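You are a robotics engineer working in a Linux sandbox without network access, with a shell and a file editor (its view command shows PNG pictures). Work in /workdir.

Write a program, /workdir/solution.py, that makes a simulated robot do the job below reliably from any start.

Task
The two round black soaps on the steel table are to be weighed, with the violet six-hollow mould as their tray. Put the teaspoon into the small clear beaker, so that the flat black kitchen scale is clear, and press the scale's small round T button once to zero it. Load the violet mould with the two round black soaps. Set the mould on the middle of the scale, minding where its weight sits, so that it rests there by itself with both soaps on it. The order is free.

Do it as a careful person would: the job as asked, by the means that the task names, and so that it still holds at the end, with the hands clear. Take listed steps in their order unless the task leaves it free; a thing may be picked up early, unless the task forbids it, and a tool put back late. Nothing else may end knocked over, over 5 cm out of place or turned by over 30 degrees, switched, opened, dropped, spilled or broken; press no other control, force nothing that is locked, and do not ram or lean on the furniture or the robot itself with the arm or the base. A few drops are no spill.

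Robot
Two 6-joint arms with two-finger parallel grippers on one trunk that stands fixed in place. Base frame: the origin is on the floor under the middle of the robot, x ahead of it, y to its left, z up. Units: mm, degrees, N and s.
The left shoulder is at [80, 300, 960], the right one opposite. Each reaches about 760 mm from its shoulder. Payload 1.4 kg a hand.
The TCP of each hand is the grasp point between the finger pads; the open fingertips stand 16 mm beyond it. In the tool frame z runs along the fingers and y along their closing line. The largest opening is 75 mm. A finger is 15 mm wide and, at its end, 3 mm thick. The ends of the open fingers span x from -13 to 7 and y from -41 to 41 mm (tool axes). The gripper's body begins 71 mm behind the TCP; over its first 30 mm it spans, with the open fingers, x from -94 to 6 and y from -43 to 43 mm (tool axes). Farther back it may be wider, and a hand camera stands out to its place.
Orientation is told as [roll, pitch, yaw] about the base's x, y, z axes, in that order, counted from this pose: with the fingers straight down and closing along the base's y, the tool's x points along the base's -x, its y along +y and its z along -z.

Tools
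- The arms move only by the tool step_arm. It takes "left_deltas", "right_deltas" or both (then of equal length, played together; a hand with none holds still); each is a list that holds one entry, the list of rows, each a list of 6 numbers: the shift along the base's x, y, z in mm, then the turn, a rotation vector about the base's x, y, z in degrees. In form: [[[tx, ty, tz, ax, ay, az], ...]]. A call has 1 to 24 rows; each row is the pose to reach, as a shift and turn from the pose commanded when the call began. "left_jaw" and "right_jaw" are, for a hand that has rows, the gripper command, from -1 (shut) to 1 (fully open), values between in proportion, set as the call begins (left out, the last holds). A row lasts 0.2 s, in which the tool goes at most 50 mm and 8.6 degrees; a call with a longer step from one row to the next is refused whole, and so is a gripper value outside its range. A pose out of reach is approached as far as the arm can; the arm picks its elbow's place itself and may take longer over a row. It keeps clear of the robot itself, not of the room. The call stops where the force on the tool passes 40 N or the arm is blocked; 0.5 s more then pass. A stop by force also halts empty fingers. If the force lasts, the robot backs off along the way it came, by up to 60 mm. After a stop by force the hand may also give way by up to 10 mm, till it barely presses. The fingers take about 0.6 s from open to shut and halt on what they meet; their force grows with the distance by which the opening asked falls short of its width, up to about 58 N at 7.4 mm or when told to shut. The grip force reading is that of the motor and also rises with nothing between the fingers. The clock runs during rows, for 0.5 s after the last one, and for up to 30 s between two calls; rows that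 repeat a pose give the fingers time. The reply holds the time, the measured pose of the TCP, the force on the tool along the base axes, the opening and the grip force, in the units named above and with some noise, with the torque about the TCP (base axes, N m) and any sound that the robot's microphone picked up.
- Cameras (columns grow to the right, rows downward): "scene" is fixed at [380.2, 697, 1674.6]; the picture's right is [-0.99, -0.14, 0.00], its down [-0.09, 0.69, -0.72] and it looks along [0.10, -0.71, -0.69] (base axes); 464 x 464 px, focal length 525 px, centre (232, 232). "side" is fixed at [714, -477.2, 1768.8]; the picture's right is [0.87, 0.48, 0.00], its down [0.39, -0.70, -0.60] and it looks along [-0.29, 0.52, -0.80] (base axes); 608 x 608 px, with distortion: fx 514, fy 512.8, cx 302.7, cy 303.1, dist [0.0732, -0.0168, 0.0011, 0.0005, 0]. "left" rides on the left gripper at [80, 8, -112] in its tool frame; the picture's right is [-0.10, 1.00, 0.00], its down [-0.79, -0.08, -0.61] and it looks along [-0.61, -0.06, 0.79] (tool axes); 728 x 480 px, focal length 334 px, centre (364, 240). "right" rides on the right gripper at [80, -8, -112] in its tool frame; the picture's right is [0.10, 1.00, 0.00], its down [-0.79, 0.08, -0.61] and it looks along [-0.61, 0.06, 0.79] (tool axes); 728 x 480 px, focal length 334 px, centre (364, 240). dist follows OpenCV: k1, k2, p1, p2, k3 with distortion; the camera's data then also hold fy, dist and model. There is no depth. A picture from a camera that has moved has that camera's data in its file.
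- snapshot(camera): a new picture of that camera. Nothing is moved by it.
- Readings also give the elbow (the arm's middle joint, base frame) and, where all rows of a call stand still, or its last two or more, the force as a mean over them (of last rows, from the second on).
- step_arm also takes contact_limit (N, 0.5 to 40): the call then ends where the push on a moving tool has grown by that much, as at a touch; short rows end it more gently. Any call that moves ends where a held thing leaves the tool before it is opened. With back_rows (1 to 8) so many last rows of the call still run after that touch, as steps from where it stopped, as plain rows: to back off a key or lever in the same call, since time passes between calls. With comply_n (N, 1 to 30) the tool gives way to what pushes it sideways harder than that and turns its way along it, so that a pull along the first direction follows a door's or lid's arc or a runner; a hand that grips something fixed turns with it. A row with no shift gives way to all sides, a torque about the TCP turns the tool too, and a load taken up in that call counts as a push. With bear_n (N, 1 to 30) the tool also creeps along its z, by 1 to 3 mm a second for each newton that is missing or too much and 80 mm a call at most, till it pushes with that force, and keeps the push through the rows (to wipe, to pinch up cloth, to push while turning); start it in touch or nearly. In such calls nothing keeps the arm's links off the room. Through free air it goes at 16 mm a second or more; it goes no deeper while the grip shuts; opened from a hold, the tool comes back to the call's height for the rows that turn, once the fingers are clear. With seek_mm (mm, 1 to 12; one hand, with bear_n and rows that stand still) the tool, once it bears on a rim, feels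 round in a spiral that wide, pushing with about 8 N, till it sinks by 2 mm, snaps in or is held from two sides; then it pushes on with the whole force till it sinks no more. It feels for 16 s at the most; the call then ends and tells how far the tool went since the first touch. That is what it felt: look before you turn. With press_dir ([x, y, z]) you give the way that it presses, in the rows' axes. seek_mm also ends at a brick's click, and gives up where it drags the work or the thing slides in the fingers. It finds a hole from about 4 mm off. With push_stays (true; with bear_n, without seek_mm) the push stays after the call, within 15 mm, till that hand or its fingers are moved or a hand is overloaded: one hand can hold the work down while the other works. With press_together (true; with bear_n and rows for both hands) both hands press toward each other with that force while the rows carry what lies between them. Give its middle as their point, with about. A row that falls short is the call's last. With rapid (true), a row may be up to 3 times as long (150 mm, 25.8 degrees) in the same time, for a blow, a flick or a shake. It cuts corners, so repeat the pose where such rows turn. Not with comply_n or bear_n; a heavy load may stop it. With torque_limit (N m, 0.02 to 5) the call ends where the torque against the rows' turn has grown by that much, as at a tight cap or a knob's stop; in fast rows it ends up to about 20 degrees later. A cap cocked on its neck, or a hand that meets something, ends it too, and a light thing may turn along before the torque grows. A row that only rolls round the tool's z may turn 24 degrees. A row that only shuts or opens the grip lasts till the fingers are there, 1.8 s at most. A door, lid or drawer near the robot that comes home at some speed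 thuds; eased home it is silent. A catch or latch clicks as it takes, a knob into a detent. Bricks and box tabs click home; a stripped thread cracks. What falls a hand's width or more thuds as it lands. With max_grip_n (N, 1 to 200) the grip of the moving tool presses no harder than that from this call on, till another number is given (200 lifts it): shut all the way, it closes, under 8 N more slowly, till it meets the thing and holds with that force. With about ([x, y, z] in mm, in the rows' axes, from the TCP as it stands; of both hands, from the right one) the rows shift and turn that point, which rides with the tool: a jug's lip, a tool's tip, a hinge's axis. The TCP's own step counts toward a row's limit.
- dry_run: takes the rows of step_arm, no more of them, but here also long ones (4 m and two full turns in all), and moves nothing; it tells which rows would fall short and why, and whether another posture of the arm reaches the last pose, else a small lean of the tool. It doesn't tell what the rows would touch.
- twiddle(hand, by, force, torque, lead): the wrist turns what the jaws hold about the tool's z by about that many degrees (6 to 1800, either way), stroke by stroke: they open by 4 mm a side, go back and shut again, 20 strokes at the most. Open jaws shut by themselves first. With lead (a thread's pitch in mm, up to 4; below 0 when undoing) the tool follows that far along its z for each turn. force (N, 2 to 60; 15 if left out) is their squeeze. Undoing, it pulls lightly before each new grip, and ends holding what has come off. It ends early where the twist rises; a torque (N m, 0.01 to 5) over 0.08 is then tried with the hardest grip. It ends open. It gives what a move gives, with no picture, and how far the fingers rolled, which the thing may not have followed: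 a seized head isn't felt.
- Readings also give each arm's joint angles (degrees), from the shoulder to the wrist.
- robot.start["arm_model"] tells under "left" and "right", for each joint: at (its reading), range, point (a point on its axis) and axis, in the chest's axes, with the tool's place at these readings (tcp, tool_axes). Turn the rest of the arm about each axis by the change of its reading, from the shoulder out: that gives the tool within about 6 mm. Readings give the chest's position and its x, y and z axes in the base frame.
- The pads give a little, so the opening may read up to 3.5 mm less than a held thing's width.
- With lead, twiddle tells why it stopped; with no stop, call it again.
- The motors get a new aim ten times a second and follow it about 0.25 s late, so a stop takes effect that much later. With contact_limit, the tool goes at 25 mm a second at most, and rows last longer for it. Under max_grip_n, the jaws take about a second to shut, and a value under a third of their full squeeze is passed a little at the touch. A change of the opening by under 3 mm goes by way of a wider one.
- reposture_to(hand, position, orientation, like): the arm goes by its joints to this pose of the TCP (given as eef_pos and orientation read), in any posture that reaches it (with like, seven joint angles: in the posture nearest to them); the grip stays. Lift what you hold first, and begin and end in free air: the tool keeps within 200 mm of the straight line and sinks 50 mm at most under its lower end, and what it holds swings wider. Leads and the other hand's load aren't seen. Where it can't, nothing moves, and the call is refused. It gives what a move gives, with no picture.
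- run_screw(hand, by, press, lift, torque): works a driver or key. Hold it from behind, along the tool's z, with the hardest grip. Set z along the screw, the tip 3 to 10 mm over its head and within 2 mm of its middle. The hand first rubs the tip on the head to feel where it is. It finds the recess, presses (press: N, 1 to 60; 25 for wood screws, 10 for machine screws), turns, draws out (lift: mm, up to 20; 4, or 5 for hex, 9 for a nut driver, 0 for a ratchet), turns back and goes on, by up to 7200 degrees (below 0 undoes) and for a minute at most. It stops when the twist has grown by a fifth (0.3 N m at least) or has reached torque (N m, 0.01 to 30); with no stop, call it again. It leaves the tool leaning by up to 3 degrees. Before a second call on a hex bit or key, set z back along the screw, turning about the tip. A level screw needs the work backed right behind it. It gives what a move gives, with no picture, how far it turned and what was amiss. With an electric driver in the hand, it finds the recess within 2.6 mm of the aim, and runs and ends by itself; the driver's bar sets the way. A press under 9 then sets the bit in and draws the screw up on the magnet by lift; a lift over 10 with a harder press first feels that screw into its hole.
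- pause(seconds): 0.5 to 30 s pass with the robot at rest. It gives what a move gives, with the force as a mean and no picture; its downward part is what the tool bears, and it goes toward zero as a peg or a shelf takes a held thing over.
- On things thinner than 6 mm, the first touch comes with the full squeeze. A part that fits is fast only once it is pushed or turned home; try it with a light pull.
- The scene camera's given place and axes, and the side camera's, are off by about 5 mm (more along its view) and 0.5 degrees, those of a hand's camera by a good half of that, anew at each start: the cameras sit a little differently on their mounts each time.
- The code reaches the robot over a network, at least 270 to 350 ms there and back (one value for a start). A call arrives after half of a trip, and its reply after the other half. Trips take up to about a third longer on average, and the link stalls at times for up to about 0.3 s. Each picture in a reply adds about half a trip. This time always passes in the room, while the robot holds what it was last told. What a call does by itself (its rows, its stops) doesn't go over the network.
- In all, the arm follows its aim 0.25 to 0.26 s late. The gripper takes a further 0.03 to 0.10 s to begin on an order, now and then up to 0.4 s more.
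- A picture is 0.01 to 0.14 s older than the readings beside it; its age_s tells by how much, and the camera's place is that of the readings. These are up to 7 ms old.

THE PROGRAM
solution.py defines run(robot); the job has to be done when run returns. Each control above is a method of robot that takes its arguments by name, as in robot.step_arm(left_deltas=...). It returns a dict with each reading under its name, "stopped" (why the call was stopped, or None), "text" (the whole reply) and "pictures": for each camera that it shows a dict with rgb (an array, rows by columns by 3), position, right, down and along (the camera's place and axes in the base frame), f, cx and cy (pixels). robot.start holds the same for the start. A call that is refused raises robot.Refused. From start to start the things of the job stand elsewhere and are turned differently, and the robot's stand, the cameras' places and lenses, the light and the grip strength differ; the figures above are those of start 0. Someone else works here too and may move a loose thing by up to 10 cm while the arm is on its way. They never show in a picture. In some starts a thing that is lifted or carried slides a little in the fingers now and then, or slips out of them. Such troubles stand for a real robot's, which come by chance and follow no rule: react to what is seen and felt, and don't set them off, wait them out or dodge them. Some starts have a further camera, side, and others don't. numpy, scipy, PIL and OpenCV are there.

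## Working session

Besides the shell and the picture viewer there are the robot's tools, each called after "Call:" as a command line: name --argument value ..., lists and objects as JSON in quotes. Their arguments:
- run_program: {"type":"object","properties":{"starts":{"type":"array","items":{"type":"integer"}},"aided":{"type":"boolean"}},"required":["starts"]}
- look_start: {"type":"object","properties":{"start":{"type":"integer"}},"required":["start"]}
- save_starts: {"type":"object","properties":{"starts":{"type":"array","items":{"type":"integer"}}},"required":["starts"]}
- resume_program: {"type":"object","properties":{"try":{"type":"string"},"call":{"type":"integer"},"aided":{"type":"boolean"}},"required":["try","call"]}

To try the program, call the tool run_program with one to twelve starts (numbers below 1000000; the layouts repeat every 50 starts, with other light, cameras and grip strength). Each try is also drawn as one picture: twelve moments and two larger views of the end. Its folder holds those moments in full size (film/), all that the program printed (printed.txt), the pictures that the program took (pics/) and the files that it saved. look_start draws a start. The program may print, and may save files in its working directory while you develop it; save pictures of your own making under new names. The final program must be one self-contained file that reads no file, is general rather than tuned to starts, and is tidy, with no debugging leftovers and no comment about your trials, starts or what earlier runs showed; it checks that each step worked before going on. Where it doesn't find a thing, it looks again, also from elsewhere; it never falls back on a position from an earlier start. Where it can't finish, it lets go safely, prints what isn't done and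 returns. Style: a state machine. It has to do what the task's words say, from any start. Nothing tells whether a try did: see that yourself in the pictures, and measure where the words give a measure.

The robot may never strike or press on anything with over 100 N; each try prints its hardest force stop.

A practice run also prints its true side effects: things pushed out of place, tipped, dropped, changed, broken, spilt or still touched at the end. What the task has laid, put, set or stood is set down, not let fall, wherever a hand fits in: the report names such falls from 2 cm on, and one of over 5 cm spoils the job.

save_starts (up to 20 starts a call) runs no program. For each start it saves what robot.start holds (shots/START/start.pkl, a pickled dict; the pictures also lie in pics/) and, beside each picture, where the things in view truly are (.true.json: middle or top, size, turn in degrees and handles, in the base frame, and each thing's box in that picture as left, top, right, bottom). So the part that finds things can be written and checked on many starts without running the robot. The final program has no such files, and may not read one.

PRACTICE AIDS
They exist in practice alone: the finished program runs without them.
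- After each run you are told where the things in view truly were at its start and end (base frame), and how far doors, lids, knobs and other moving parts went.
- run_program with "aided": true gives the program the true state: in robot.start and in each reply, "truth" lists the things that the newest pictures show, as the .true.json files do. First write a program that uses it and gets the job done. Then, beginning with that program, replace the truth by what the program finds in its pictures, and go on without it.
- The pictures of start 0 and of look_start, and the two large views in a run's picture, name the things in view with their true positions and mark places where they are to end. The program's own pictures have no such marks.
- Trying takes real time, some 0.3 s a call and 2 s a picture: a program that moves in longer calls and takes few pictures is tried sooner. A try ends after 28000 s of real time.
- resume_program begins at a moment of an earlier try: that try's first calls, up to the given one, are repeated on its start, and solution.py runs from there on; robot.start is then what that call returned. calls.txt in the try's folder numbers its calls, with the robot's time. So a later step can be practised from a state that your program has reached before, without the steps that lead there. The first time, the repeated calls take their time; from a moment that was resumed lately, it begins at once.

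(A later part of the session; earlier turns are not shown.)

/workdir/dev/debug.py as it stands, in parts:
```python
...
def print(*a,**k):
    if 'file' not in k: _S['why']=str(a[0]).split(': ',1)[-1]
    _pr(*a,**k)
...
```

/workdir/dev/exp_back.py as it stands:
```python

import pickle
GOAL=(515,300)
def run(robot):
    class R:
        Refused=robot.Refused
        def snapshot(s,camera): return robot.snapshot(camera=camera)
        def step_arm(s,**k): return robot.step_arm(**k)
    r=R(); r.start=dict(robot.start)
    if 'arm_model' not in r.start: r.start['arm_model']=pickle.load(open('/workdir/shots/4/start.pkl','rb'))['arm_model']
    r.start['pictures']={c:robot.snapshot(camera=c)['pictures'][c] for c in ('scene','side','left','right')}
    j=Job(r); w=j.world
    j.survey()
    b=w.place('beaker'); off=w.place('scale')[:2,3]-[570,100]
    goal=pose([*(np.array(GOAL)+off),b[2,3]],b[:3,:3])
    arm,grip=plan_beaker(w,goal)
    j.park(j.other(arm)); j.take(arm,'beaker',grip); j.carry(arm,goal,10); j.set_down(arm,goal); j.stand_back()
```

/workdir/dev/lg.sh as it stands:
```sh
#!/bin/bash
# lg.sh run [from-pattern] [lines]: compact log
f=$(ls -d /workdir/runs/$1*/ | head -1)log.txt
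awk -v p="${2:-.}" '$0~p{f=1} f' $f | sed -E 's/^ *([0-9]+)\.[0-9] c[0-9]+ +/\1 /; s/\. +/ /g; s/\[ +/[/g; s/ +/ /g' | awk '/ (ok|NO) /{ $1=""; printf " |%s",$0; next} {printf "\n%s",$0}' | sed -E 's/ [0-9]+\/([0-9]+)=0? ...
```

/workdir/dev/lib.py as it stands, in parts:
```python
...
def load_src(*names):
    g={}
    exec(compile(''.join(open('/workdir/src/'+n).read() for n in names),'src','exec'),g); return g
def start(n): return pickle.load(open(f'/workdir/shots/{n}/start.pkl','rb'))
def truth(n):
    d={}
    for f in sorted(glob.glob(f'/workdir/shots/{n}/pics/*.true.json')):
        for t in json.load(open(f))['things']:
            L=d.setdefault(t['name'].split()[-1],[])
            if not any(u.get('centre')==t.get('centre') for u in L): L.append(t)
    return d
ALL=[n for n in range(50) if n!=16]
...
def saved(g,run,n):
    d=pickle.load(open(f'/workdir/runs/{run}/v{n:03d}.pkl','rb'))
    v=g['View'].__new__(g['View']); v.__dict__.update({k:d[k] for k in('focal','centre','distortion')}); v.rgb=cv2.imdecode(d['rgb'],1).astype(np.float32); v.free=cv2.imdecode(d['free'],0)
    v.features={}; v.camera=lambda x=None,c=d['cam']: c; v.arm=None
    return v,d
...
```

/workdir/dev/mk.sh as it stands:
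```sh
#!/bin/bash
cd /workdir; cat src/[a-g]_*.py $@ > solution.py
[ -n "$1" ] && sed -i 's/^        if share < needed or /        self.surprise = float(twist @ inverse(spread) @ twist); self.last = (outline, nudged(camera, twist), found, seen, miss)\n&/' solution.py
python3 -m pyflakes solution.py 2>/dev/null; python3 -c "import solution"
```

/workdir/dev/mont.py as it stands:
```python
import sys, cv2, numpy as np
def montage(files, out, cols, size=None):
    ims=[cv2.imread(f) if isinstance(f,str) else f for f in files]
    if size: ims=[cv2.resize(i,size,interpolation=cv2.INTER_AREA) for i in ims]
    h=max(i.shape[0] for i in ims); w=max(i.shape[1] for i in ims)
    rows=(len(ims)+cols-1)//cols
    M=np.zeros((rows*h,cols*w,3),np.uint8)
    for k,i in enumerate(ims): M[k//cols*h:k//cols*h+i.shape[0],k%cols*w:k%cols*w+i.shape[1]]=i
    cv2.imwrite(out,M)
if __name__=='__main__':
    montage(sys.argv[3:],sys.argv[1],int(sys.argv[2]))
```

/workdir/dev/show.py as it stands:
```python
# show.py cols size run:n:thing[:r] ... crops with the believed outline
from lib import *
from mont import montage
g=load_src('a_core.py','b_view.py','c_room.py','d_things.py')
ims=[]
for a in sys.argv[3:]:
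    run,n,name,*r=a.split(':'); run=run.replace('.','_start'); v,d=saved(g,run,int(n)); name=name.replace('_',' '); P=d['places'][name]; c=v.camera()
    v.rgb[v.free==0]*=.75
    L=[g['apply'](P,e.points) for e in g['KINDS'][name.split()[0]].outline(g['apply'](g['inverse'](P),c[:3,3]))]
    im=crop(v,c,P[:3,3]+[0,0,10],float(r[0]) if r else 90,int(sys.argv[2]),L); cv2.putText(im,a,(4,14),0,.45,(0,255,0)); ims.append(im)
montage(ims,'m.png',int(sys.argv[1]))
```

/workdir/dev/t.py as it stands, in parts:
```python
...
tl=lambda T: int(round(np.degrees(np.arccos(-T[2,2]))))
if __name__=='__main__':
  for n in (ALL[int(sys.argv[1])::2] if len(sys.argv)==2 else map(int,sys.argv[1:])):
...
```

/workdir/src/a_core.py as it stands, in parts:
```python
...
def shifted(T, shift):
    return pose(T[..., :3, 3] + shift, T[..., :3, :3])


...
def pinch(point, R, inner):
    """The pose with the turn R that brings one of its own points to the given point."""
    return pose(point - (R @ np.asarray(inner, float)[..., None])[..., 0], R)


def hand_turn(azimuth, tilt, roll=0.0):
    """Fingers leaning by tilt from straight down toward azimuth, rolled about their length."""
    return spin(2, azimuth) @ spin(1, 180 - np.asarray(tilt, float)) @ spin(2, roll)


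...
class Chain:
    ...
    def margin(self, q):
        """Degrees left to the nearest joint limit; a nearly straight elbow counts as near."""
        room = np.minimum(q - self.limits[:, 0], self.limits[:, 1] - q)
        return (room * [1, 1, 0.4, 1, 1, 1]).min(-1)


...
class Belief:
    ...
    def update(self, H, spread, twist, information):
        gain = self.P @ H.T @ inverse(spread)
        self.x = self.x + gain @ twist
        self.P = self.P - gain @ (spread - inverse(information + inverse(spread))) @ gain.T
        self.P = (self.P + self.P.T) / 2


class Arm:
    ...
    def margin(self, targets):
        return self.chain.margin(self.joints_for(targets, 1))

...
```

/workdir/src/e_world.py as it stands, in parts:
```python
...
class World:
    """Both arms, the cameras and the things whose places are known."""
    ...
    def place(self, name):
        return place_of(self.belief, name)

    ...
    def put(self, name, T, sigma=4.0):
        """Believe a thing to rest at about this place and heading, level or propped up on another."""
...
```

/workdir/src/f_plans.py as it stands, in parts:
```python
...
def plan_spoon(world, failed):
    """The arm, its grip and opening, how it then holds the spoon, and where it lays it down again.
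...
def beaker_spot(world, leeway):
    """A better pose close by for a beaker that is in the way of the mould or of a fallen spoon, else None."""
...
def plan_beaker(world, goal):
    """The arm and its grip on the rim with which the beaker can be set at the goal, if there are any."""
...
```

```bash
cd /workdir; sed -i 's/^GOAL=.*/GOAL=(563,228)/' dev/exp_back.py; dev/mk.sh dev/exp_back.py; dev/lg.sh 029_start23 'clear_scale' 200 | grep -E "PLAN|=====|jaw|!!|spot|spoon" | cut -c1-200 | head -50
```

```text
43 ===== clear_scale 
43 PLAN along,flip,pitch,lean [-5, 180, 47, 10] skew -30 relay 
43 -- take left spoon
53 pic 14 left | ok scale n69 .97 s2 [1.5 -2.3] 0 | ok beaker n67 .51 s0 [2.6 0.7] | ok spoon n86 .77 s0 [4.2 -1.9] 2
56 pic 15 left | ok scale n75 .97 s6 [1.5 -2.4] 0 | NO beaker n47 .06 s0 [2.5 0.6] | ok spoon n100 .78 s0 [4.2 -1.8] 2
64 l jaw 0 -> 6.0
69 !! stopped in row 11 (left hand): the held thing left the tool; the commanded pose is now the measured one []
69 ===== recover the left arm was stopped: stopped in row 11 (left hand): the held thing left the tool; the commanded pose is now the measured one
71 l jaw 26 -> 25.9
96 ===== seek_spoon 
102 cand spoon [(0.7, [604.0, 166.0, 917.0]), (0.53, [615.0, 178.0, 917.0]), (0.46, [630.0, 189.0, 917.0])] | ok spoon n100 .60 s0 [1.7 -1.1] -1
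102 ===== make_room 
102 ===== clear_scale 
102 PLAN along,flip,pitch,lean [-5, 0, 2, 20] skew 15 relay 
102 -- take left spoon
118 pic 23 left | ok mould n107 .66 s4 [0.6 -1.3] 0 | ok scale n87 .84 s9 [1.5 -1.4] 0 | NO soap 2 n32 .06 s0 [1.4 -1.4] | ok spoon n77 .84 s1 [1.4 -1.2] -2
122 pic 24 left | NO mould n70 .46 s1 [0.6 -1.2] 0 | ok scale n56 .88 s1 [1.5 -1.4] 0 | ok spoon n83 .67 s0 [1.2 -1.3] -2
130 l jaw 0 -> 2.3
144 l jaw 26 -> 25.9
146 ===== seek_spoon 
148 cand spoon [(0.8, [563.0, 144.0, 917.0]), (0.57, [566.0, 150.0, 917.0]), (0.51, [559.0, 203.0, 917.0])] | ok spoon n100 .92 s0 [1.4 -1.5] 2
148 ===== make_room 
148 ===== clear_scale 
148 PLAN along,flip,pitch,lean [-20, 180, -20, 10] skew 0 
148 -- take left spoon
164 pic 27 left | ok scale n166 .98 s3 [1.6 -1.3] 0 | ok spoon n83 .77 s1 [1.4 -1.7] 1
167 pic 28 left | ok scale n127 1.00 s4 [1.5 -1.3] 0 | NO spoon n93 .05 s0 [-72.7 -19.8] -28 | NO spoon n93 .15 s1 [-72.7 -19.8] -28
167 ===== recover the spoon is not where it was
173 ===== seek_spoon 
177 cand spoon [(0.66, [636.0, 165.0, 917.0]), (0.56, [639.0, 168.0, 917.0]), (0.48, [617.0, 206.0, 917.0])] | ok spoon n100 .67 s0 [1.2 0.9] -3
177 ===== make_room 
177 ===== clear_scale 
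177 PLAN along,flip,pitch,lean [-20, 0, 40, 10] skew 0 relay 
177 -- take left spoon
190 pic 32 left | ok mould n188 .54 s1 [0.9 -1.1] 0 | ok scale n159 .65 s5 [1.7 -1.1] 0 | NO soap 1 n31 .55 s0 [1.8 -1 ] | ok spoon n100 .74 s2 [0.6 0.6] -2
195 pic 33 left | ok mould n159 .60 s3 [0.9 -1 ] 0 | NO scale n140 .28 s3 [1.8 -1.1] 0 | NO soap 1 n14 .00 s0 [1.8 -1 ] | ok spoon n94 .77 s3 [0.3 0.6] -2
204 l jaw 0 -> 6.7
215 l jaw 26 -> 26.6
217 ===== seek_spoon 
220 cand spoon [(0.66, [566.0, 148.0, 917.0]), (0.62, [572.0, 136.0, 917.0]), (0.47, [550.0, 203.0, 917.0])] | ok spoon n100 .70 s0 [0.2 0.5] -3
220 ===== make_room 
220 ===== clear_scale 
220 PLAN along,flip,pitch,lean [-20, 180, -20, 0] skew 0 
220 -- take left spoon
236 pic 36 left | ok scale n129 .98 s2 [1.8 -1.2] 0 | ok spoon n100 .70 s1 [0.2 0 ] -2
239 pic 37 left | ok scale n105 1.00 s2 [1.8 -1.2] 0 | ok spoon n93 .71 s0 [0.1 -0 ] -2
247 l jaw 0 -> 6.9
249 ===== insert_spoon 
254 !! stopped in row 22 (left hand): the held thing left the tool; the commanded pose is now the measured one []
254 ===== recover the left arm was stopped: stopped in row 22 (left hand): the held thing left the tool; the commanded pose is now the measured one
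```

Call:
resume_program --try "029_start104" --call 15

```text
start 104: the program ran to its end; ended at 89 s after 44 calls; force stops 0; side effects: none; picture: runs/031_start104/film.png
truly, at the start (base frame, mm): teaspoon middle [612.0, 74.0, 925.0], turned 12.0 degrees; lab beaker middle [515.0, 307.0, 947.0], turned -51.0 degrees; kitchen scale tare button middle [484.0, 45.0, 919.0], slid to -0.0 (shut 0.0, open 2.0); round charcoal soap middle [480.0, -330.0, 912.0], turned -90.0 degrees; left violet soap mould middle [520.0, -130.0, 915.0], turned 0.0 degrees; round charcoal soap middle [600.0, -330.0, 912.0], turned -90.0 degrees; kitchen scale pan top [588.0, 100.0, 918.0], turned -90.0 degrees; kitchen scale middle [570.0, 100.0, 909.0], turned -90.0 degrees
truly, at the end (base frame, mm): teaspoon middle [612.0, 74.0, 925.0], turned 12.0 degrees; lab beaker middle [561.0, 226.0, 947.0], turned -50.0 degrees; kitchen scale tare button middle [484.0, 45.0, 919.0], slid to -0.0 (shut 0.0, open 2.0); round charcoal soap middle [480.0, -330.0, 912.0], turned -90.0 degrees; left violet soap mould middle [520.0, -130.0, 915.0], turned 0.0 degrees; round charcoal soap middle [600.0, -330.0, 912.0], turned -90.0 degrees; kitchen scale pan top [588.0, 100.0, 918.0], turned -90.0 degrees; kitchen scale middle [570.0, 100.0, 909.0], turned -90.0 degrees
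truly, parts that move: kitchen scale tare button slides from 0 (shut) to 2 (open) mm: -0 at the start, -0 to -0 on the way, -0 at the end; blender's run key slides from 0 (shut) to 2 (open) mm: -0 at the start, -0 to -0 on the way, -0 at the end
```

```bash
cd /workdir; dev/lg.sh 029_start23 'insert_spoon' 45 | cut -c1-220; cat dev/lib.py; python3 dev/slips.py '02[0-9]' | cut -c1-200
```

```text
249 ===== insert_spoon 
254 !! stopped in row 22 (left hand): the held thing left the tool; the commanded pose is now the measured one []
254 l 33r [639 269 1077.] tilt 49 miss [-39.3 -60.6 -37.9] 32.2 w 0.2 F 9 mg 5 [0.1 0.4 4.8 -24.2 -16.1 30.3] [0 0 0 0 0 0.]
254 ===== recover the left arm was stopped: stopped in row 22 (left hand): the held thing left the tool; the commanded pose is now the measured one
256 l jaw 26 -> 26.1
259 l 10r [286 337 1065.] tilt 10 miss [-0.8 -0.1 -2.3] 0.4 w 75.0 F 3 mg 4 
259 pic 38 scene
259 pic 39 side | ok mould n311 1.00 s0 [0.9 -1 ] 0 | ok scale n134 .87 s1 [1.8 -1.1] 0 | ok soap 1 n52 .94 s0 [1.9 -1 ] | ok soap 2 n52 .94 s0 [1.4 -1.3] | ok beaker n105 .76 s0 [2.3 1.5] | ok mould n311 .96 s0 [1 -1.] 
259 -- find mould
264 r 9r [483 -117 1044.] tilt 29 miss [-1.7 1.2 -3.9] 1.0 w 75.1 F 6 mg 6 
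264 pic 40 right | ok mould n291 .86 s1 [1.1 -1 ] 0 | ok scale n103 .94 s3 [1.9 -1.1] 0 | NO soap 1 n18 .94 s0 [2 -1.] | ok soap 2 n54 .74 s0 [1.5 -1.3] | NO beaker n52 .17 s0 [2.3 1.5]
264 -- find scale
267 r 9r [292 -342 1063.] tilt 14 miss [0.9 -0.4 -3.8] 0.7 w 75.1 F 4 mg 4 
270 l 9r [531 172 1039.] tilt 30 miss [0.3 -2 -1.8] 0.2 w 75.0 F 9 mg 6 
270 pic 41 left | ok mould n245 .95 s1 [1.1 -1 ] 0 | ok scale n167 .90 s3 [1.9 -1.1] 0 | ok soap 2 n52 .69 s0 [1.5 -1.3] | ok beaker n105 .59 s0 [2.4 1.5]
270 -- find soap 1
274 l 9r [287 336 1066.] tilt 10 miss [-0.4 -0.7 -1.1] 0.1 w 75.0 F 4 mg 4 
276 r 5r [461 -281 1055.] tilt 19 miss [-1.1 2.4 -3.7] 0.8 w 75.1 F 8 mg 5 
276 pic 42 right | ok mould n264 .91 s1 [1.2 -0.9] 0 | ok scale n41 .98 s1 [2 -1.1] 0 | ok soap 1 n56 .91 s0 [2.1 -1 ] | ok soap 2 n54 .85 s0 [1.6 -1.3]
276 -- find soap 2
279 r 3r [546 -283 1032.] tilt 34 miss [0.1 1.4 -4.5] 0.7 w 75.1 F 3 mg 13 
279 pic 43 right | ok mould n173 .87 s5 [1 -0.9] 0 | NO scale n19 1.00 s1 [1.9 -1.1] 0 | ok soap 1 n40 1.00 s0 [1.9 -1 ] | ok soap 2 n55 .80 s0 [1.4 -1.3]
279 ===== seek_spoon 
282 r 8r [291 -343 1065.] tilt 15 miss [-0.1 -0.4 -1.3] 0.2 w 75.1 F 3 mg 4 
285 l 9r [531 172 1038.] tilt 30 miss [0.8 -1.6 -0.3] 0.2 w 75.0 F 1 mg 6 
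285 pic 44 left | ok mould n243 .95 s0 [1 -0.9] 0 | ok scale n167 .90 s2 [1.9 -1.1] 0 | ok soap 2 n52 .67 s0 [1.4 -1.3] | ok beaker n105 .55 s0 [2.4 1.5]
285 cand spoon [(0.5, [571.0, 64.0, 917.0]), (0.5, [569.0, 64.0, 917.0]), (0.48, [584.0, 51.0, 900.0])]
293 l 3r [540 195 1039.] tilt 30 miss [0.4 -0.8 0.3] 0.3 w 75.0 F 5 mg 9 
293 pic 45 left | ok mould n287 .78 s3 [1 -0.9] 0 | ok scale n134 .87 s2 [1.9 -1.1] 0 | NO soap 1 n52 .19 s0 [1.9 -1 ] | ok soap 2 n51 .67 s0 [1.3 -1.3] | ok beaker n81 .63 s0 [2.4 1.5]
293 cand spoon [(0.43, [605.0, 49.0, 900.0]), (0.43, [580.0, 69.0, 917.0]), (0.37, [598.0, 66.0, 917.0])]
302 l 9r [285 336 1068.] tilt 10 miss [-1.6 -0.3 0.4] 0.4 w 75.0 F 3 mg 4 
302 pic 46 scene
302 pic 47 side
302 spot_spoon True [704 294 900.4] -152 {'name': 'teaspoon', 'centre': [704.0, 295.0, 907.0], 'size': [140.0, 29.0, 14.0], 'yaw': -152.0, 'tilt': 18, 'foot_top_z': [896.0, 919.0], 'handles': [[721.0, 304.0, 907.0]]}
302 ===== make_room 
302 ===== clear_scale 
302 ===== recover no hand can get the spoon into the beaker from where it lies
302 pic 48 scene
302 pic 49 side | ok mould n311 1.00 s0 [1 -0.9] 0 | ok scale n134 .90 s1 [1.9 -1.1] 0 | ok soap 1 n52 .94 s0 [2 -0.9] | ok soap 2 n52 .92 s0 [1.4 -1.3] | ok beaker n105 .77 s0 [2.4 1.6] | ok mould n311 .96 s0 [1 -0.9] 0
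302 ===== make_room 
302 ===== clear_scale 
302 ===== recover no hand can get the spoon into the beaker from where it lies
302 pic 50 scene
302 pic 51 side | ok mould n311 1.00 s0 [1.1 -0.9] 0 | ok scale n134 .93 s2 [2 -1.] 0 | ok soap 1 n52 .94 s0 [2.1 -0.9] | ok soap 2 n52 .92 s0 [1.5 -1.2] | ok beaker n105 .77 s0 [2.5 1.6] | ok mould n311 .96 s0 [1.2 -0.9
import sys,pickle,json,glob,os,numpy as np,cv2
np.set_printoptions(precision=1,suppress=True,linewidth=170)
def load_src(*names):
    g={}
    exec(compile(''.join(open('/workdir/src/'+n).read() for n in names),'src','exec'),g); return g
def start(n): return pickle.load(open(f'/workdir/shots/{n}/start.pkl','rb'))
def truth(n):
    d={}
    for f in sorted(glob.glob(f'/workdir/shots/{n}/pics/*.true.json')):
        for t in json.load(open(f))['things']:
            L=d.setdefault(t['name'].split()[-1],[])
            if not any(u.get('centre')==t.get('centre') for u in L): L.append(t)
    return d
ALL=[n for n in range(50) if n!=16]
def dataset(g,pattern='/workdir/runs/012_start*/data.pkl'):
    """yields (n, tag, view, true camera, truth) with cameras calibrated on the true mould"""
    from types import SimpleNamespace as NS
    G=NS(**g); HOL=[(x,y) for x in(-40.5,40.5) for y in(-79,0,79)]
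    M=[G.Edges.chain(G.rounded_box([0,0,30],86,125.5,12),None,'violet',5)]+[G.Edges.chain(G.ring([x,y,30],33)[::-1],None,'violet',5) for x,y in HOL]
    for f in sorted(glob.glob(pattern)):
        n=int(f.split('start')[1].split('/')[0]); st,D=pickle.load(open(f,'rb')); T=truth(n%50)
        b=G.Belief(); arms={h:G.Arm(NS(start=st),b,h) for h in G.HANDS}; b.set('table',900,[.01]); b.set('mould',[*T['mould'][0]['centre'][:2],0,0],[.01]*4)
        for h in G.HANDS: G.View(h,st['pictures'][h],b,arms[h]).fit_fingers()
        for cam,tag,r,rd in D:
            for h in G.HANDS: arms[h].read(rd[h])
            if cam in arms: b.fade(cam+' play',.3,G.Arm.PLAY)
            v=G.View(cam,r['pictures'][cam],b,arms.get(cam))
            if cam in arms: v.hide_fingers()
            v.fit_thing('mould',M,coarse=(tag=='first'),reach=None if cam in arms else 12,needed=.45)
            for t in r['truth']:
                k=t['name'].split()[-1]
                if k in('teaspoon','beaker'): T[k]=[t]
            yield n,cam+' '+tag,v,v.camera(),dict(T)
def crop(v,c,centre,r,size=190,lines=()):
    p=v.project(np.array([centre],float),c)[0]; k=size/2/(r*v.focal[0]/max((centre-c[:3,3])@c[:3,2],30))
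    M=np.array([[k,0,size/2-p[0]*k],[0,k,size/2-p[1]*k]]); im=cv2.warpAffine(v.rgb[...,::-1].astype(np.uint8),M,(size,size),flags=cv2.INTER_CUBIC)
    for L in lines:
        for q in v.project(L,c)@M[:,:2].T+M[:,2]:
            if (0<=q).all() and (q<size).all(): im[int(q[1]),int(q[0])]=(0,0,255)
    return im
def cached(g,tags=None):
    for n,tag,d,c,T in pickle.load(open('/tmp/views.pkl','rb')):
        if tags and tag not in tags: continue
        v=g['View'].__new__(g['View']); v.__dict__.update(d); v.rgb=v.rgb.astype(np.float32); v.features={}; v.camera=lambda x=None,c=c: c; v.arm=None
        yield n,tag,v,c,T
def saved(g,run,n):
    d=pickle.load(open(f'/workdir/runs/{run}/v{n:03d}.pkl','rb'))
    v=g['View'].__new__(g['View']); v.__dict__.update({k:d[k] for k in('focal','centre','distortion')}); v.rgb=cv2.imdecode(d['rgb'],1).astype(np.float32); v.free=cv2.imdecode(d['free'],0)
    v.features={}; v.camera=lambda x=None,c=d['cam']: c; v.arm=None
    return v,d
def world_of(g,d,views=()):
    w=g['World'].__new__(g['World']); w.belief=g['Belief'](); w.belief.set('table',900,[.01]); w.arms={}; w.known=set(); w.fallen=set(); w.faint=set()
    for n in g['THINGS']:
        if n in d['places'] and (n in d['known']): w.put(n,d['places'][n],.3)
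    for v in views: v.belief=w.belief; v.errors=[]
    return w
020.0 load_soap soap w 63.2 +2s hand ['599', '-279', '972'] -> [([480.0, -280.0, 912.0], 0), ([616.0, -307.0, 912.0], 0)]
020.1 clear_scale spoon w 6.6 +5s hand ['543', '180', '986'] -> [([593.0, 123.0, 925.0], 13)] beaker [ 138. -319.]
020.12 load_soap soap w 62.3 +6s hand ['554', '-187', '976'] -> [([480.0, -330.0, 912.0], 0), ([554.0, -175.0, 938.0], 31)]
022.3 clear_scale spoon w 6.4 +4s hand ['516', '43', '974'] -> [([538.0, 71.0, 925.0], 18)] beaker [  71. -152.]
022.44 insert_spoon spoon w 7.2 +3s hand ['557', '192', '962'] -> [([243.0, 66.0, 39.0], 34)] beaker [-343. -378.]
023.35 survey spoon w 2.0 +173s hand ['501', '136', '977'] -> [(None, None)] beaker [nan nan]
023.35 survey spoon w 2.0 +413s hand ['504', '143', '955'] -> [(None, None)] beaker [nan nan]
023.35 survey spoon w 2.0 +787s hand ['506', '134', '977'] -> [(None, None)] beaker [nan nan]
023.39 survey spoon w 2.0 +180s hand ['587', '95', '949'] -> [([615.0, 90.0, 925.0], 18)] beaker [  94. -265.]
023.39 survey spoon w 2.0 +642s hand ['598', '107', '968'] -> [([615.0, 90.0, 925.0], 18)] beaker [  94. -265.]
023.48 survey spoon w 2.0 +117s hand ['501', '80', '973'] -> [([512.0, 91.0, 925.0], 18)] beaker [  53. -243.]
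023.48 survey spoon w 2.0 +182s hand ['491', '75', '972'] -> [([501.0, 94.0, 925.0], 13)] beaker [  42. -240.]
023.48 survey spoon w 2.0 +1076s hand ['523', '59', '950'] -> [(None, None)] beaker [nan nan]
023.5 survey spoon w 2.0 +99s hand ['530', '207', '960'] -> [([554.0, 184.0, 925.0], 18)] beaker [  81. -239.]
023.5 survey spoon w 2.0 +163s hand ['539', '209', '936'] -> [([554.0, 184.0, 925.0], 18)] beaker [  81. -239.]
023.5 survey spoon w 2.0 +164s hand ['539', '209', '936'] -> [([554.0, 184.0, 925.0], 18)] beaker [  81. -239.]
023.5 survey spoon w 2.0 +610s hand ['589', '209', '949'] -> [([592.0, 137.0, 925.0], 13)] beaker [ 119. -286.]
023.5 survey spoon w 2.0 +755s hand ['595', '195', '937'] -> [([592.0, 137.0, 925.0], 13)] beaker [ 119. -286.]
023.5 survey spoon w 2.0 +887s hand ['586', '197', '968'] -> [([561.0, 168.0, 925.0], 18)] beaker [  88. -255.]
024.23 insert_spoon spoon w 6.6 +6s hand ['672', '256', '1051'] -> [([657.0, 221.0, 924.0], 18)] beaker [ -31. -112.]
024.3 load_soap soap w 62.5 +6s hand ['503', '-306', '974'] -> [([492.0, -342.0, 912.0], 0), ([528.0, -141.0, 942.0], 0)]
024.49 insert_spoon spoon w 6.4 +5s hand ['544', '90', '1032'] -> [([555.0, 74.0, 925.0], 5)] beaker [ -34. -155.]
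024.49 load_soap soap w 63.2 +6s hand ['493', '-336', '970'] -> [([487.0, -364.0, 912.0], 0), ([525.0, -142.0, 942.0], 0)]
024.49 load_soap soap w 62.4 +3s hand ['491', '-363', '976'] -> [([489.0, -362.0, 912.0], 0), ([525.0, -142.0, 942.0], 0)]
026.54 survey spoon w 6.7 +5s hand ['617', '241', '956'] -> [([603.0, 227.0, 907.0], 0)] beaker [ 88. -80.]
027.101 insert_spoon spoon w 5.9 +16s hand ['460', '441', '1008'] -> [([466.0, 436.0, 962.0], 127)] beaker [10. -7.]
027.104 clear_scale spoon w 7.1 +2s hand ['568', '67', '965'] -> [([609.0, 73.0, 925.0], 5)] beaker [  94. -234.]
027.104 insert_spoon spoon w 6.3 +7s hand ['497', '243', '1121'] -> [([577.0, 295.0, 907.0], 5)] beaker [ 64. -15.]
027.23 set_mould mould w 18.9 +12s hand ['584', '153', '1098'] -> [([666.0, 77.0, 933.0], 0)]
027.32 clear_scale spoon w 1.8 +4s hand ['576', '181', '978'] -> [([561.0, 170.0, 926.0], 176)] beaker [ -85. -211.]
028.122 seek_spoon spoon w 1.7 +36s hand ['613', '149', '995'] -> [(None, None)] beaker [nan nan]
028.135 seek_spoon spoon w 5.8 +3s hand ['472', '131', '964'] -> [([447.0, 175.0, 926.0], 176)] beaker [  19. -189.]
028.135 seek_spoon spoon w 7.9 +5s hand ['542', '119', '964'] -> [([598.0, 131.0, 926.0], 176)] beaker [ 170. -233.]
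028.148 seek_spoon spoon w 6.3 +41s hand ['518', '51', '986'] -> [(None, None)] beaker [nan nan]
029.23 clear_scale spoon w 6.0 +5s hand ['558', '170', '955'] -> [([600.0, 168.0, 925.0], 18)] beaker [ -88. -165.]
029.23 insert_spoon spoon w 6.9 +7s hand ['639', '269', '1077'] -> [([704.0, 295.0, 907.0], 18)] beaker [ 16. -38.]
84 runs
```

```bash
cd /workdir/dev; cat t.py; cat > t6.py <<'E'
from lib import *
from types import SimpleNamespace as NS
g=load_src(*sorted(os.listdir('/workdir/src'))); G=NS(**g)
def world(n,places):
    w=G.World(NS(start=start(n)))
    for k,T in places.items(): w.put(k,T,.3)
    return w
if __name__=='__main__':
    v,d=saved(g,'029_start23',48)
    w=world(23,{k:d['places'][k] for k in G.THINGS}); w.fallen.add('spoon'); w.faint.add('spoon')
    goal=G.beaker_spot(w,40.); print(goal)
    print(G.plan_beaker(w,goal))
    b=w.place('beaker')
    for sh in ([-16,37,0],[-24,55,0],[-40,90,0],[-150,0,0]):
        w.put('beaker',G.shifted(b,sh))
        try: r=G.plan_spoon(w,[]); print(sh,r[0].hand,r[2],r[4] is None)
        except G.Setback as e: print(sh,e)
E
python3 t6.py
```

```text
from lib import *; import time
from types import SimpleNamespace as NS
g=load_src('a_core.py','b_view.py','c_room.py','d_things.py','e_world.py','f_plans.py'); globals().update(g)
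def world(n):
    w=World(NS(start=start(n))); T=truth(n); P=lambda t,y=0: pose([*t['centre'][:2],900],spin(2,y))
    w.put('scale',P(T['scale'][0])); w.put('mould',P(T['mould'][0])); w.put('beaker',P(T['beaker'][0])); w.put('spoon',P(T['teaspoon'][0],T['teaspoon'][0]['yaw']))
    for k,t in enumerate(sorted(T['soap'],key=lambda t:-t['centre'][0])): w.put(SOAPS[k],P(t))
    return w
tl=lambda T: int(round(np.degrees(np.arccos(-T[2,2]))))
if __name__=='__main__':
  for n in (ALL[int(sys.argv[1])::2] if len(sys.argv)==2 else map(int,sys.argv[1:])):
    w=world(n); t0=time.time(); o=[str(n)]
    try:
        B=beaker_spot(w,40)
        if B is not None: o.append(f'CROWD{(B-w.place("beaker"))[:2,3]}'); assert plan_beaker(w,B)[0]; w.put('beaker',B)
        for k in range(5):
            a,G0,_,G,S=plan_spoon(w,[]); sk=twist_between(G,G0)[5]; c=combinations([0,2,3,4], [0,1], np.linspace(-20, 55, 11), np.arange(-20, 21, 10)); j=np.abs(spoon_holds(False)[0]-G).sum((1,2)).argmin(); o.append(f'{a.hand[0]}{c[0][j]}{"BA"[c[1][j]]}{c[2][j]:.0f}'+(f',{c[3][j]}' if c[3][j] else '')+(f's{sk:.0f}' if abs(sk)>1 else ''))
            if S is None: break
            w.put('spoon',S)
    except Setback as e: o.append(str(e))
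    print(*o,end=' ;; ',flush=True)
[[  1.   -0.    0.  655.8]
 [  0.    1.    0.  354.5]
 [  0.    0.    1.  900. ]
 [  0.    0.    0.    1. ]]
(None, None)
[-16, 37, 0] left 48.0 False
[-24, 55, 0] left 42.0 False
[-40, 90, 0] left 42.0 False
[-150, 0, 0] left 42.0 False
```

```bash
cd /workdir/dev; cat > t7.py <<'E'
from t6 import *
globals().update(g)
v,d=saved(g,'029_start23',48)
w=world(23,{k:d['places'][k] for k in G.THINGS}); arm=w.arms['left']
for x in (450,550,650,690,730,770,800):
  o=[]
  for up in (0,25,50):
    tilt=np.arange(0,76,5.)
    T=pinch(np.array([x,333+33,984+up]),hand_turn(3,tilt),[-2,0,8]); m=arm.margin(T); ok=tilt[m>2]
    o.append((ok.min(),ok.max()) if len(ok) else None)
  print(x,[tuple(map(int,a)) if a else None for a in o])
E
python3 t7.py
```

```text
450 [(5, 75), (10, 75), (15, 75)]
550 [(20, 75), (25, 75), (30, 75)]
650 [(40, 75), (45, 75), (45, 75)]
690 [(50, 75), (50, 75), (55, 75)]
730 [(60, 75), (60, 75), (65, 75)]
770 [(70, 75), (70, 75), (75, 75)]
800 [(75, 75), None, None]
```

```bash
cd /workdir/dev; python3 - <<'E'
from lib import *
T=truth(23); print(T['beaker']); 
B=np.array([truth(n)['beaker'][0]['centre'] for n in ALL]); S=np.array([truth(n)['scale'][0]['centre'] for n in ALL])
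print(np.sort(B[:,0]).astype(int)); print(np.sort((B-S)[:,1]).astype(int)); print(np.sort((B-S)[:,0]).astype(int))
E
python3 show.py 3 400 029.104:7:beaker:80 029.104:16:beaker:80 029.104:20:beaker:80
```

```text
[{'name': 'lab beaker', 'centre': [688.0, 333.0, 947.0], 'size': [75.0, 71.0, 95.0], 'yaw': 43.0, 'tilt': 0, 'foot_top_z': [900.0, 995.0]}]
[428 437 452 455 459 465 467 473 480 488 491 497 510 510 514 515 521 523 525 528 531 534 536 553 555 556 565 575 575 578 584 586 589 595 602 604 608 609 612 612 616 630
 632 646 646 652 664 676 688]
[141 146 154 161 162 162 170 171 172 172 173 177 177 177 183 186 190 193 196 199 205 207 211 214 214 215 227 227 229 231 233 234 239 244 249 249 251 253 254 255 256 269
 269 273 281 284 292 294 297]
[-118 -115 -105 -103  -97  -92  -92  -90  -86  -83  -79  -73  -61  -60  -60  -56  -55  -49  -47  -45  -34  -34  -32  -17  -15  -14   -8   -4    5    5    8   10   11
   19   25   26   32   34   39   42   44   45   56   62   64   68   76   82   88]Traceback (most recent call last):
  File "/workdir/dev/show.py", line 7, in <module>
    run,n,name,*r=a.split(':'); run=run.replace('.','_start'); v,d=saved(g,run,int(n)); name=name.replace('_',' '); P=d['places'][name]; c=v.camera()
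                                                                                                                      ~~~~~~~~~~~^^^^^^
KeyError: 'beaker'
```

View /workdir/dev/m.png

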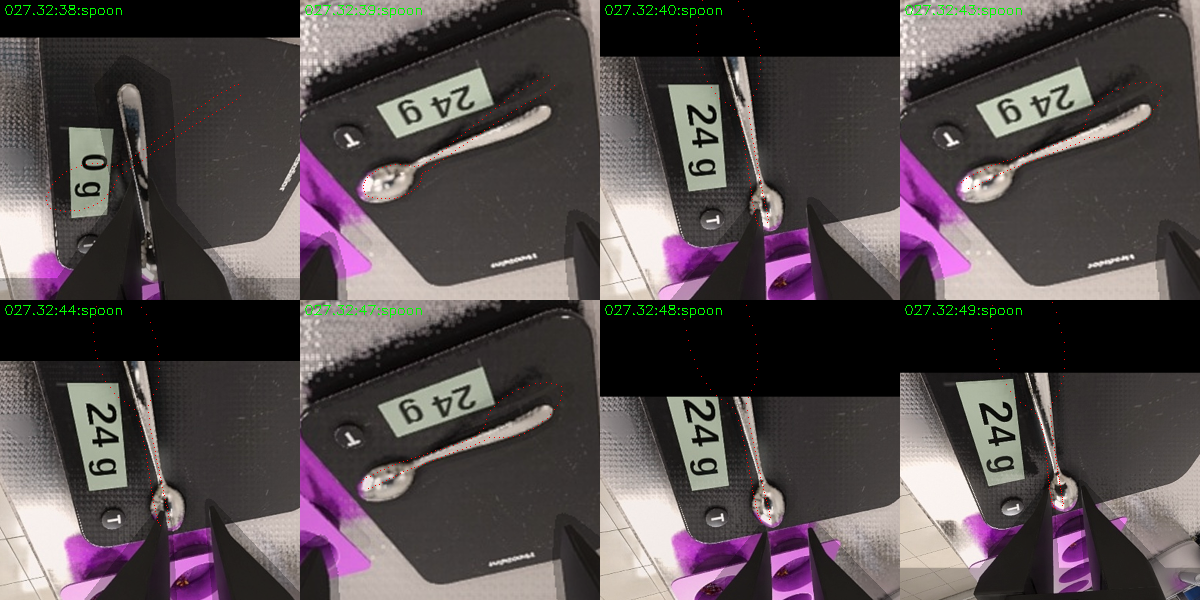

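```bash
cd /workdir/dev; dev=1; ./lg.sh 029_start104 'make_room' 22 | cut -c1-170; python3 show.py 3 380 029.104:14:beaker:80 029.104:15:beaker:80 029.104:16:beaker:80
```

```text
41 ===== make_room 
41 -- take left beaker
45 l 3r [537 199 1043.] tilt 31 miss [-0.2 -3.9 3.7] 1.2 w 26.4 F 1 mg 9 
45 pic 14 left | ok mould n118 1.00 s2 [-9.8 0.8] -0 | ok scale n88 .83 s5 [-7.3 0.3] 0 | ok beaker n78 .53 s0 [-6.8 0.1] | ok spoon n100 .82 s0 [-9 -1.2] -1
48 l 2r [537 203 1009.] tilt 30 miss [0.3 0.1 -6 ] 0.6 w 26.4 F 6 mg 11 
49 l 1r [537 203 1018.] tilt 30 miss [0.8 -0.1 3 ] 0.2 w 26.4 F 4 mg 13 
50 l 1r [538 203 1015.] tilt 30 miss [1.4 -0.1 -0.5] 0.3 w 26.4 F 3 mg 13 
50 pic 15 left | ok mould n107 1.00 s1 [-9.9 0.8] -0 | ok scale n102 .84 s3 [-7.5 0.2] 0 | ok beaker n84 .54 s0 [-7 0.1] | ok spoon n92 .90 s0 [-9.3 -1.2] -1
52 l 1r [536 203 1014.] tilt 30 miss [-0.6 -0.1 -1.7] 0.4 w 26.4 F 2 mg 13 
53 l 1r [537 203 1018.] tilt 30 miss [0.8 0.3 2.8] 0.4 w 26.4 F 4 mg 13 
54 l 1r [537 202 1016.] tilt 30 miss [0.8 -1.1 1 ] 0.3 w 26.4 F 3 mg 13 
56 l 1r [535 204 1014.] tilt 30 miss [-0.9 1.1 -1.4] 0.5 w 26.4 F 2 mg 13 
57 l 3r [538 203 992.] tilt 30 miss [1.7 0.6 1.2] 0.2 w 26.4 F 6 mg 14 
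59 l 1r [537 203 990.] tilt 30 miss [0.6 0.5 -0.3] 0.3 w 26.4 F 7 mg 16 T
62 l jaw 0 -> 5.5
62 -- carry left
63 l 2r [535 204 1005.] tilt 30 miss [-1.6 0 3.5] 0.4 w 5.5 F 2 mg 15 
65 l 4r [538 244 998.] tilt 30 miss [0.3 0.5 -4.1] 0.5 w 5.6 F 3 mg 15 
65 -- set_down left
66 l 1r [536 243 1000.] tilt 29 miss [-0.9 0.2 -1.9] 0.5 w 5.6 F 3 mg 16 
68 l 3r [538 243 991.] tilt 30 miss [1 -0.4 2.8] 0.3 w 5.6 F 7 mg 16 T
```

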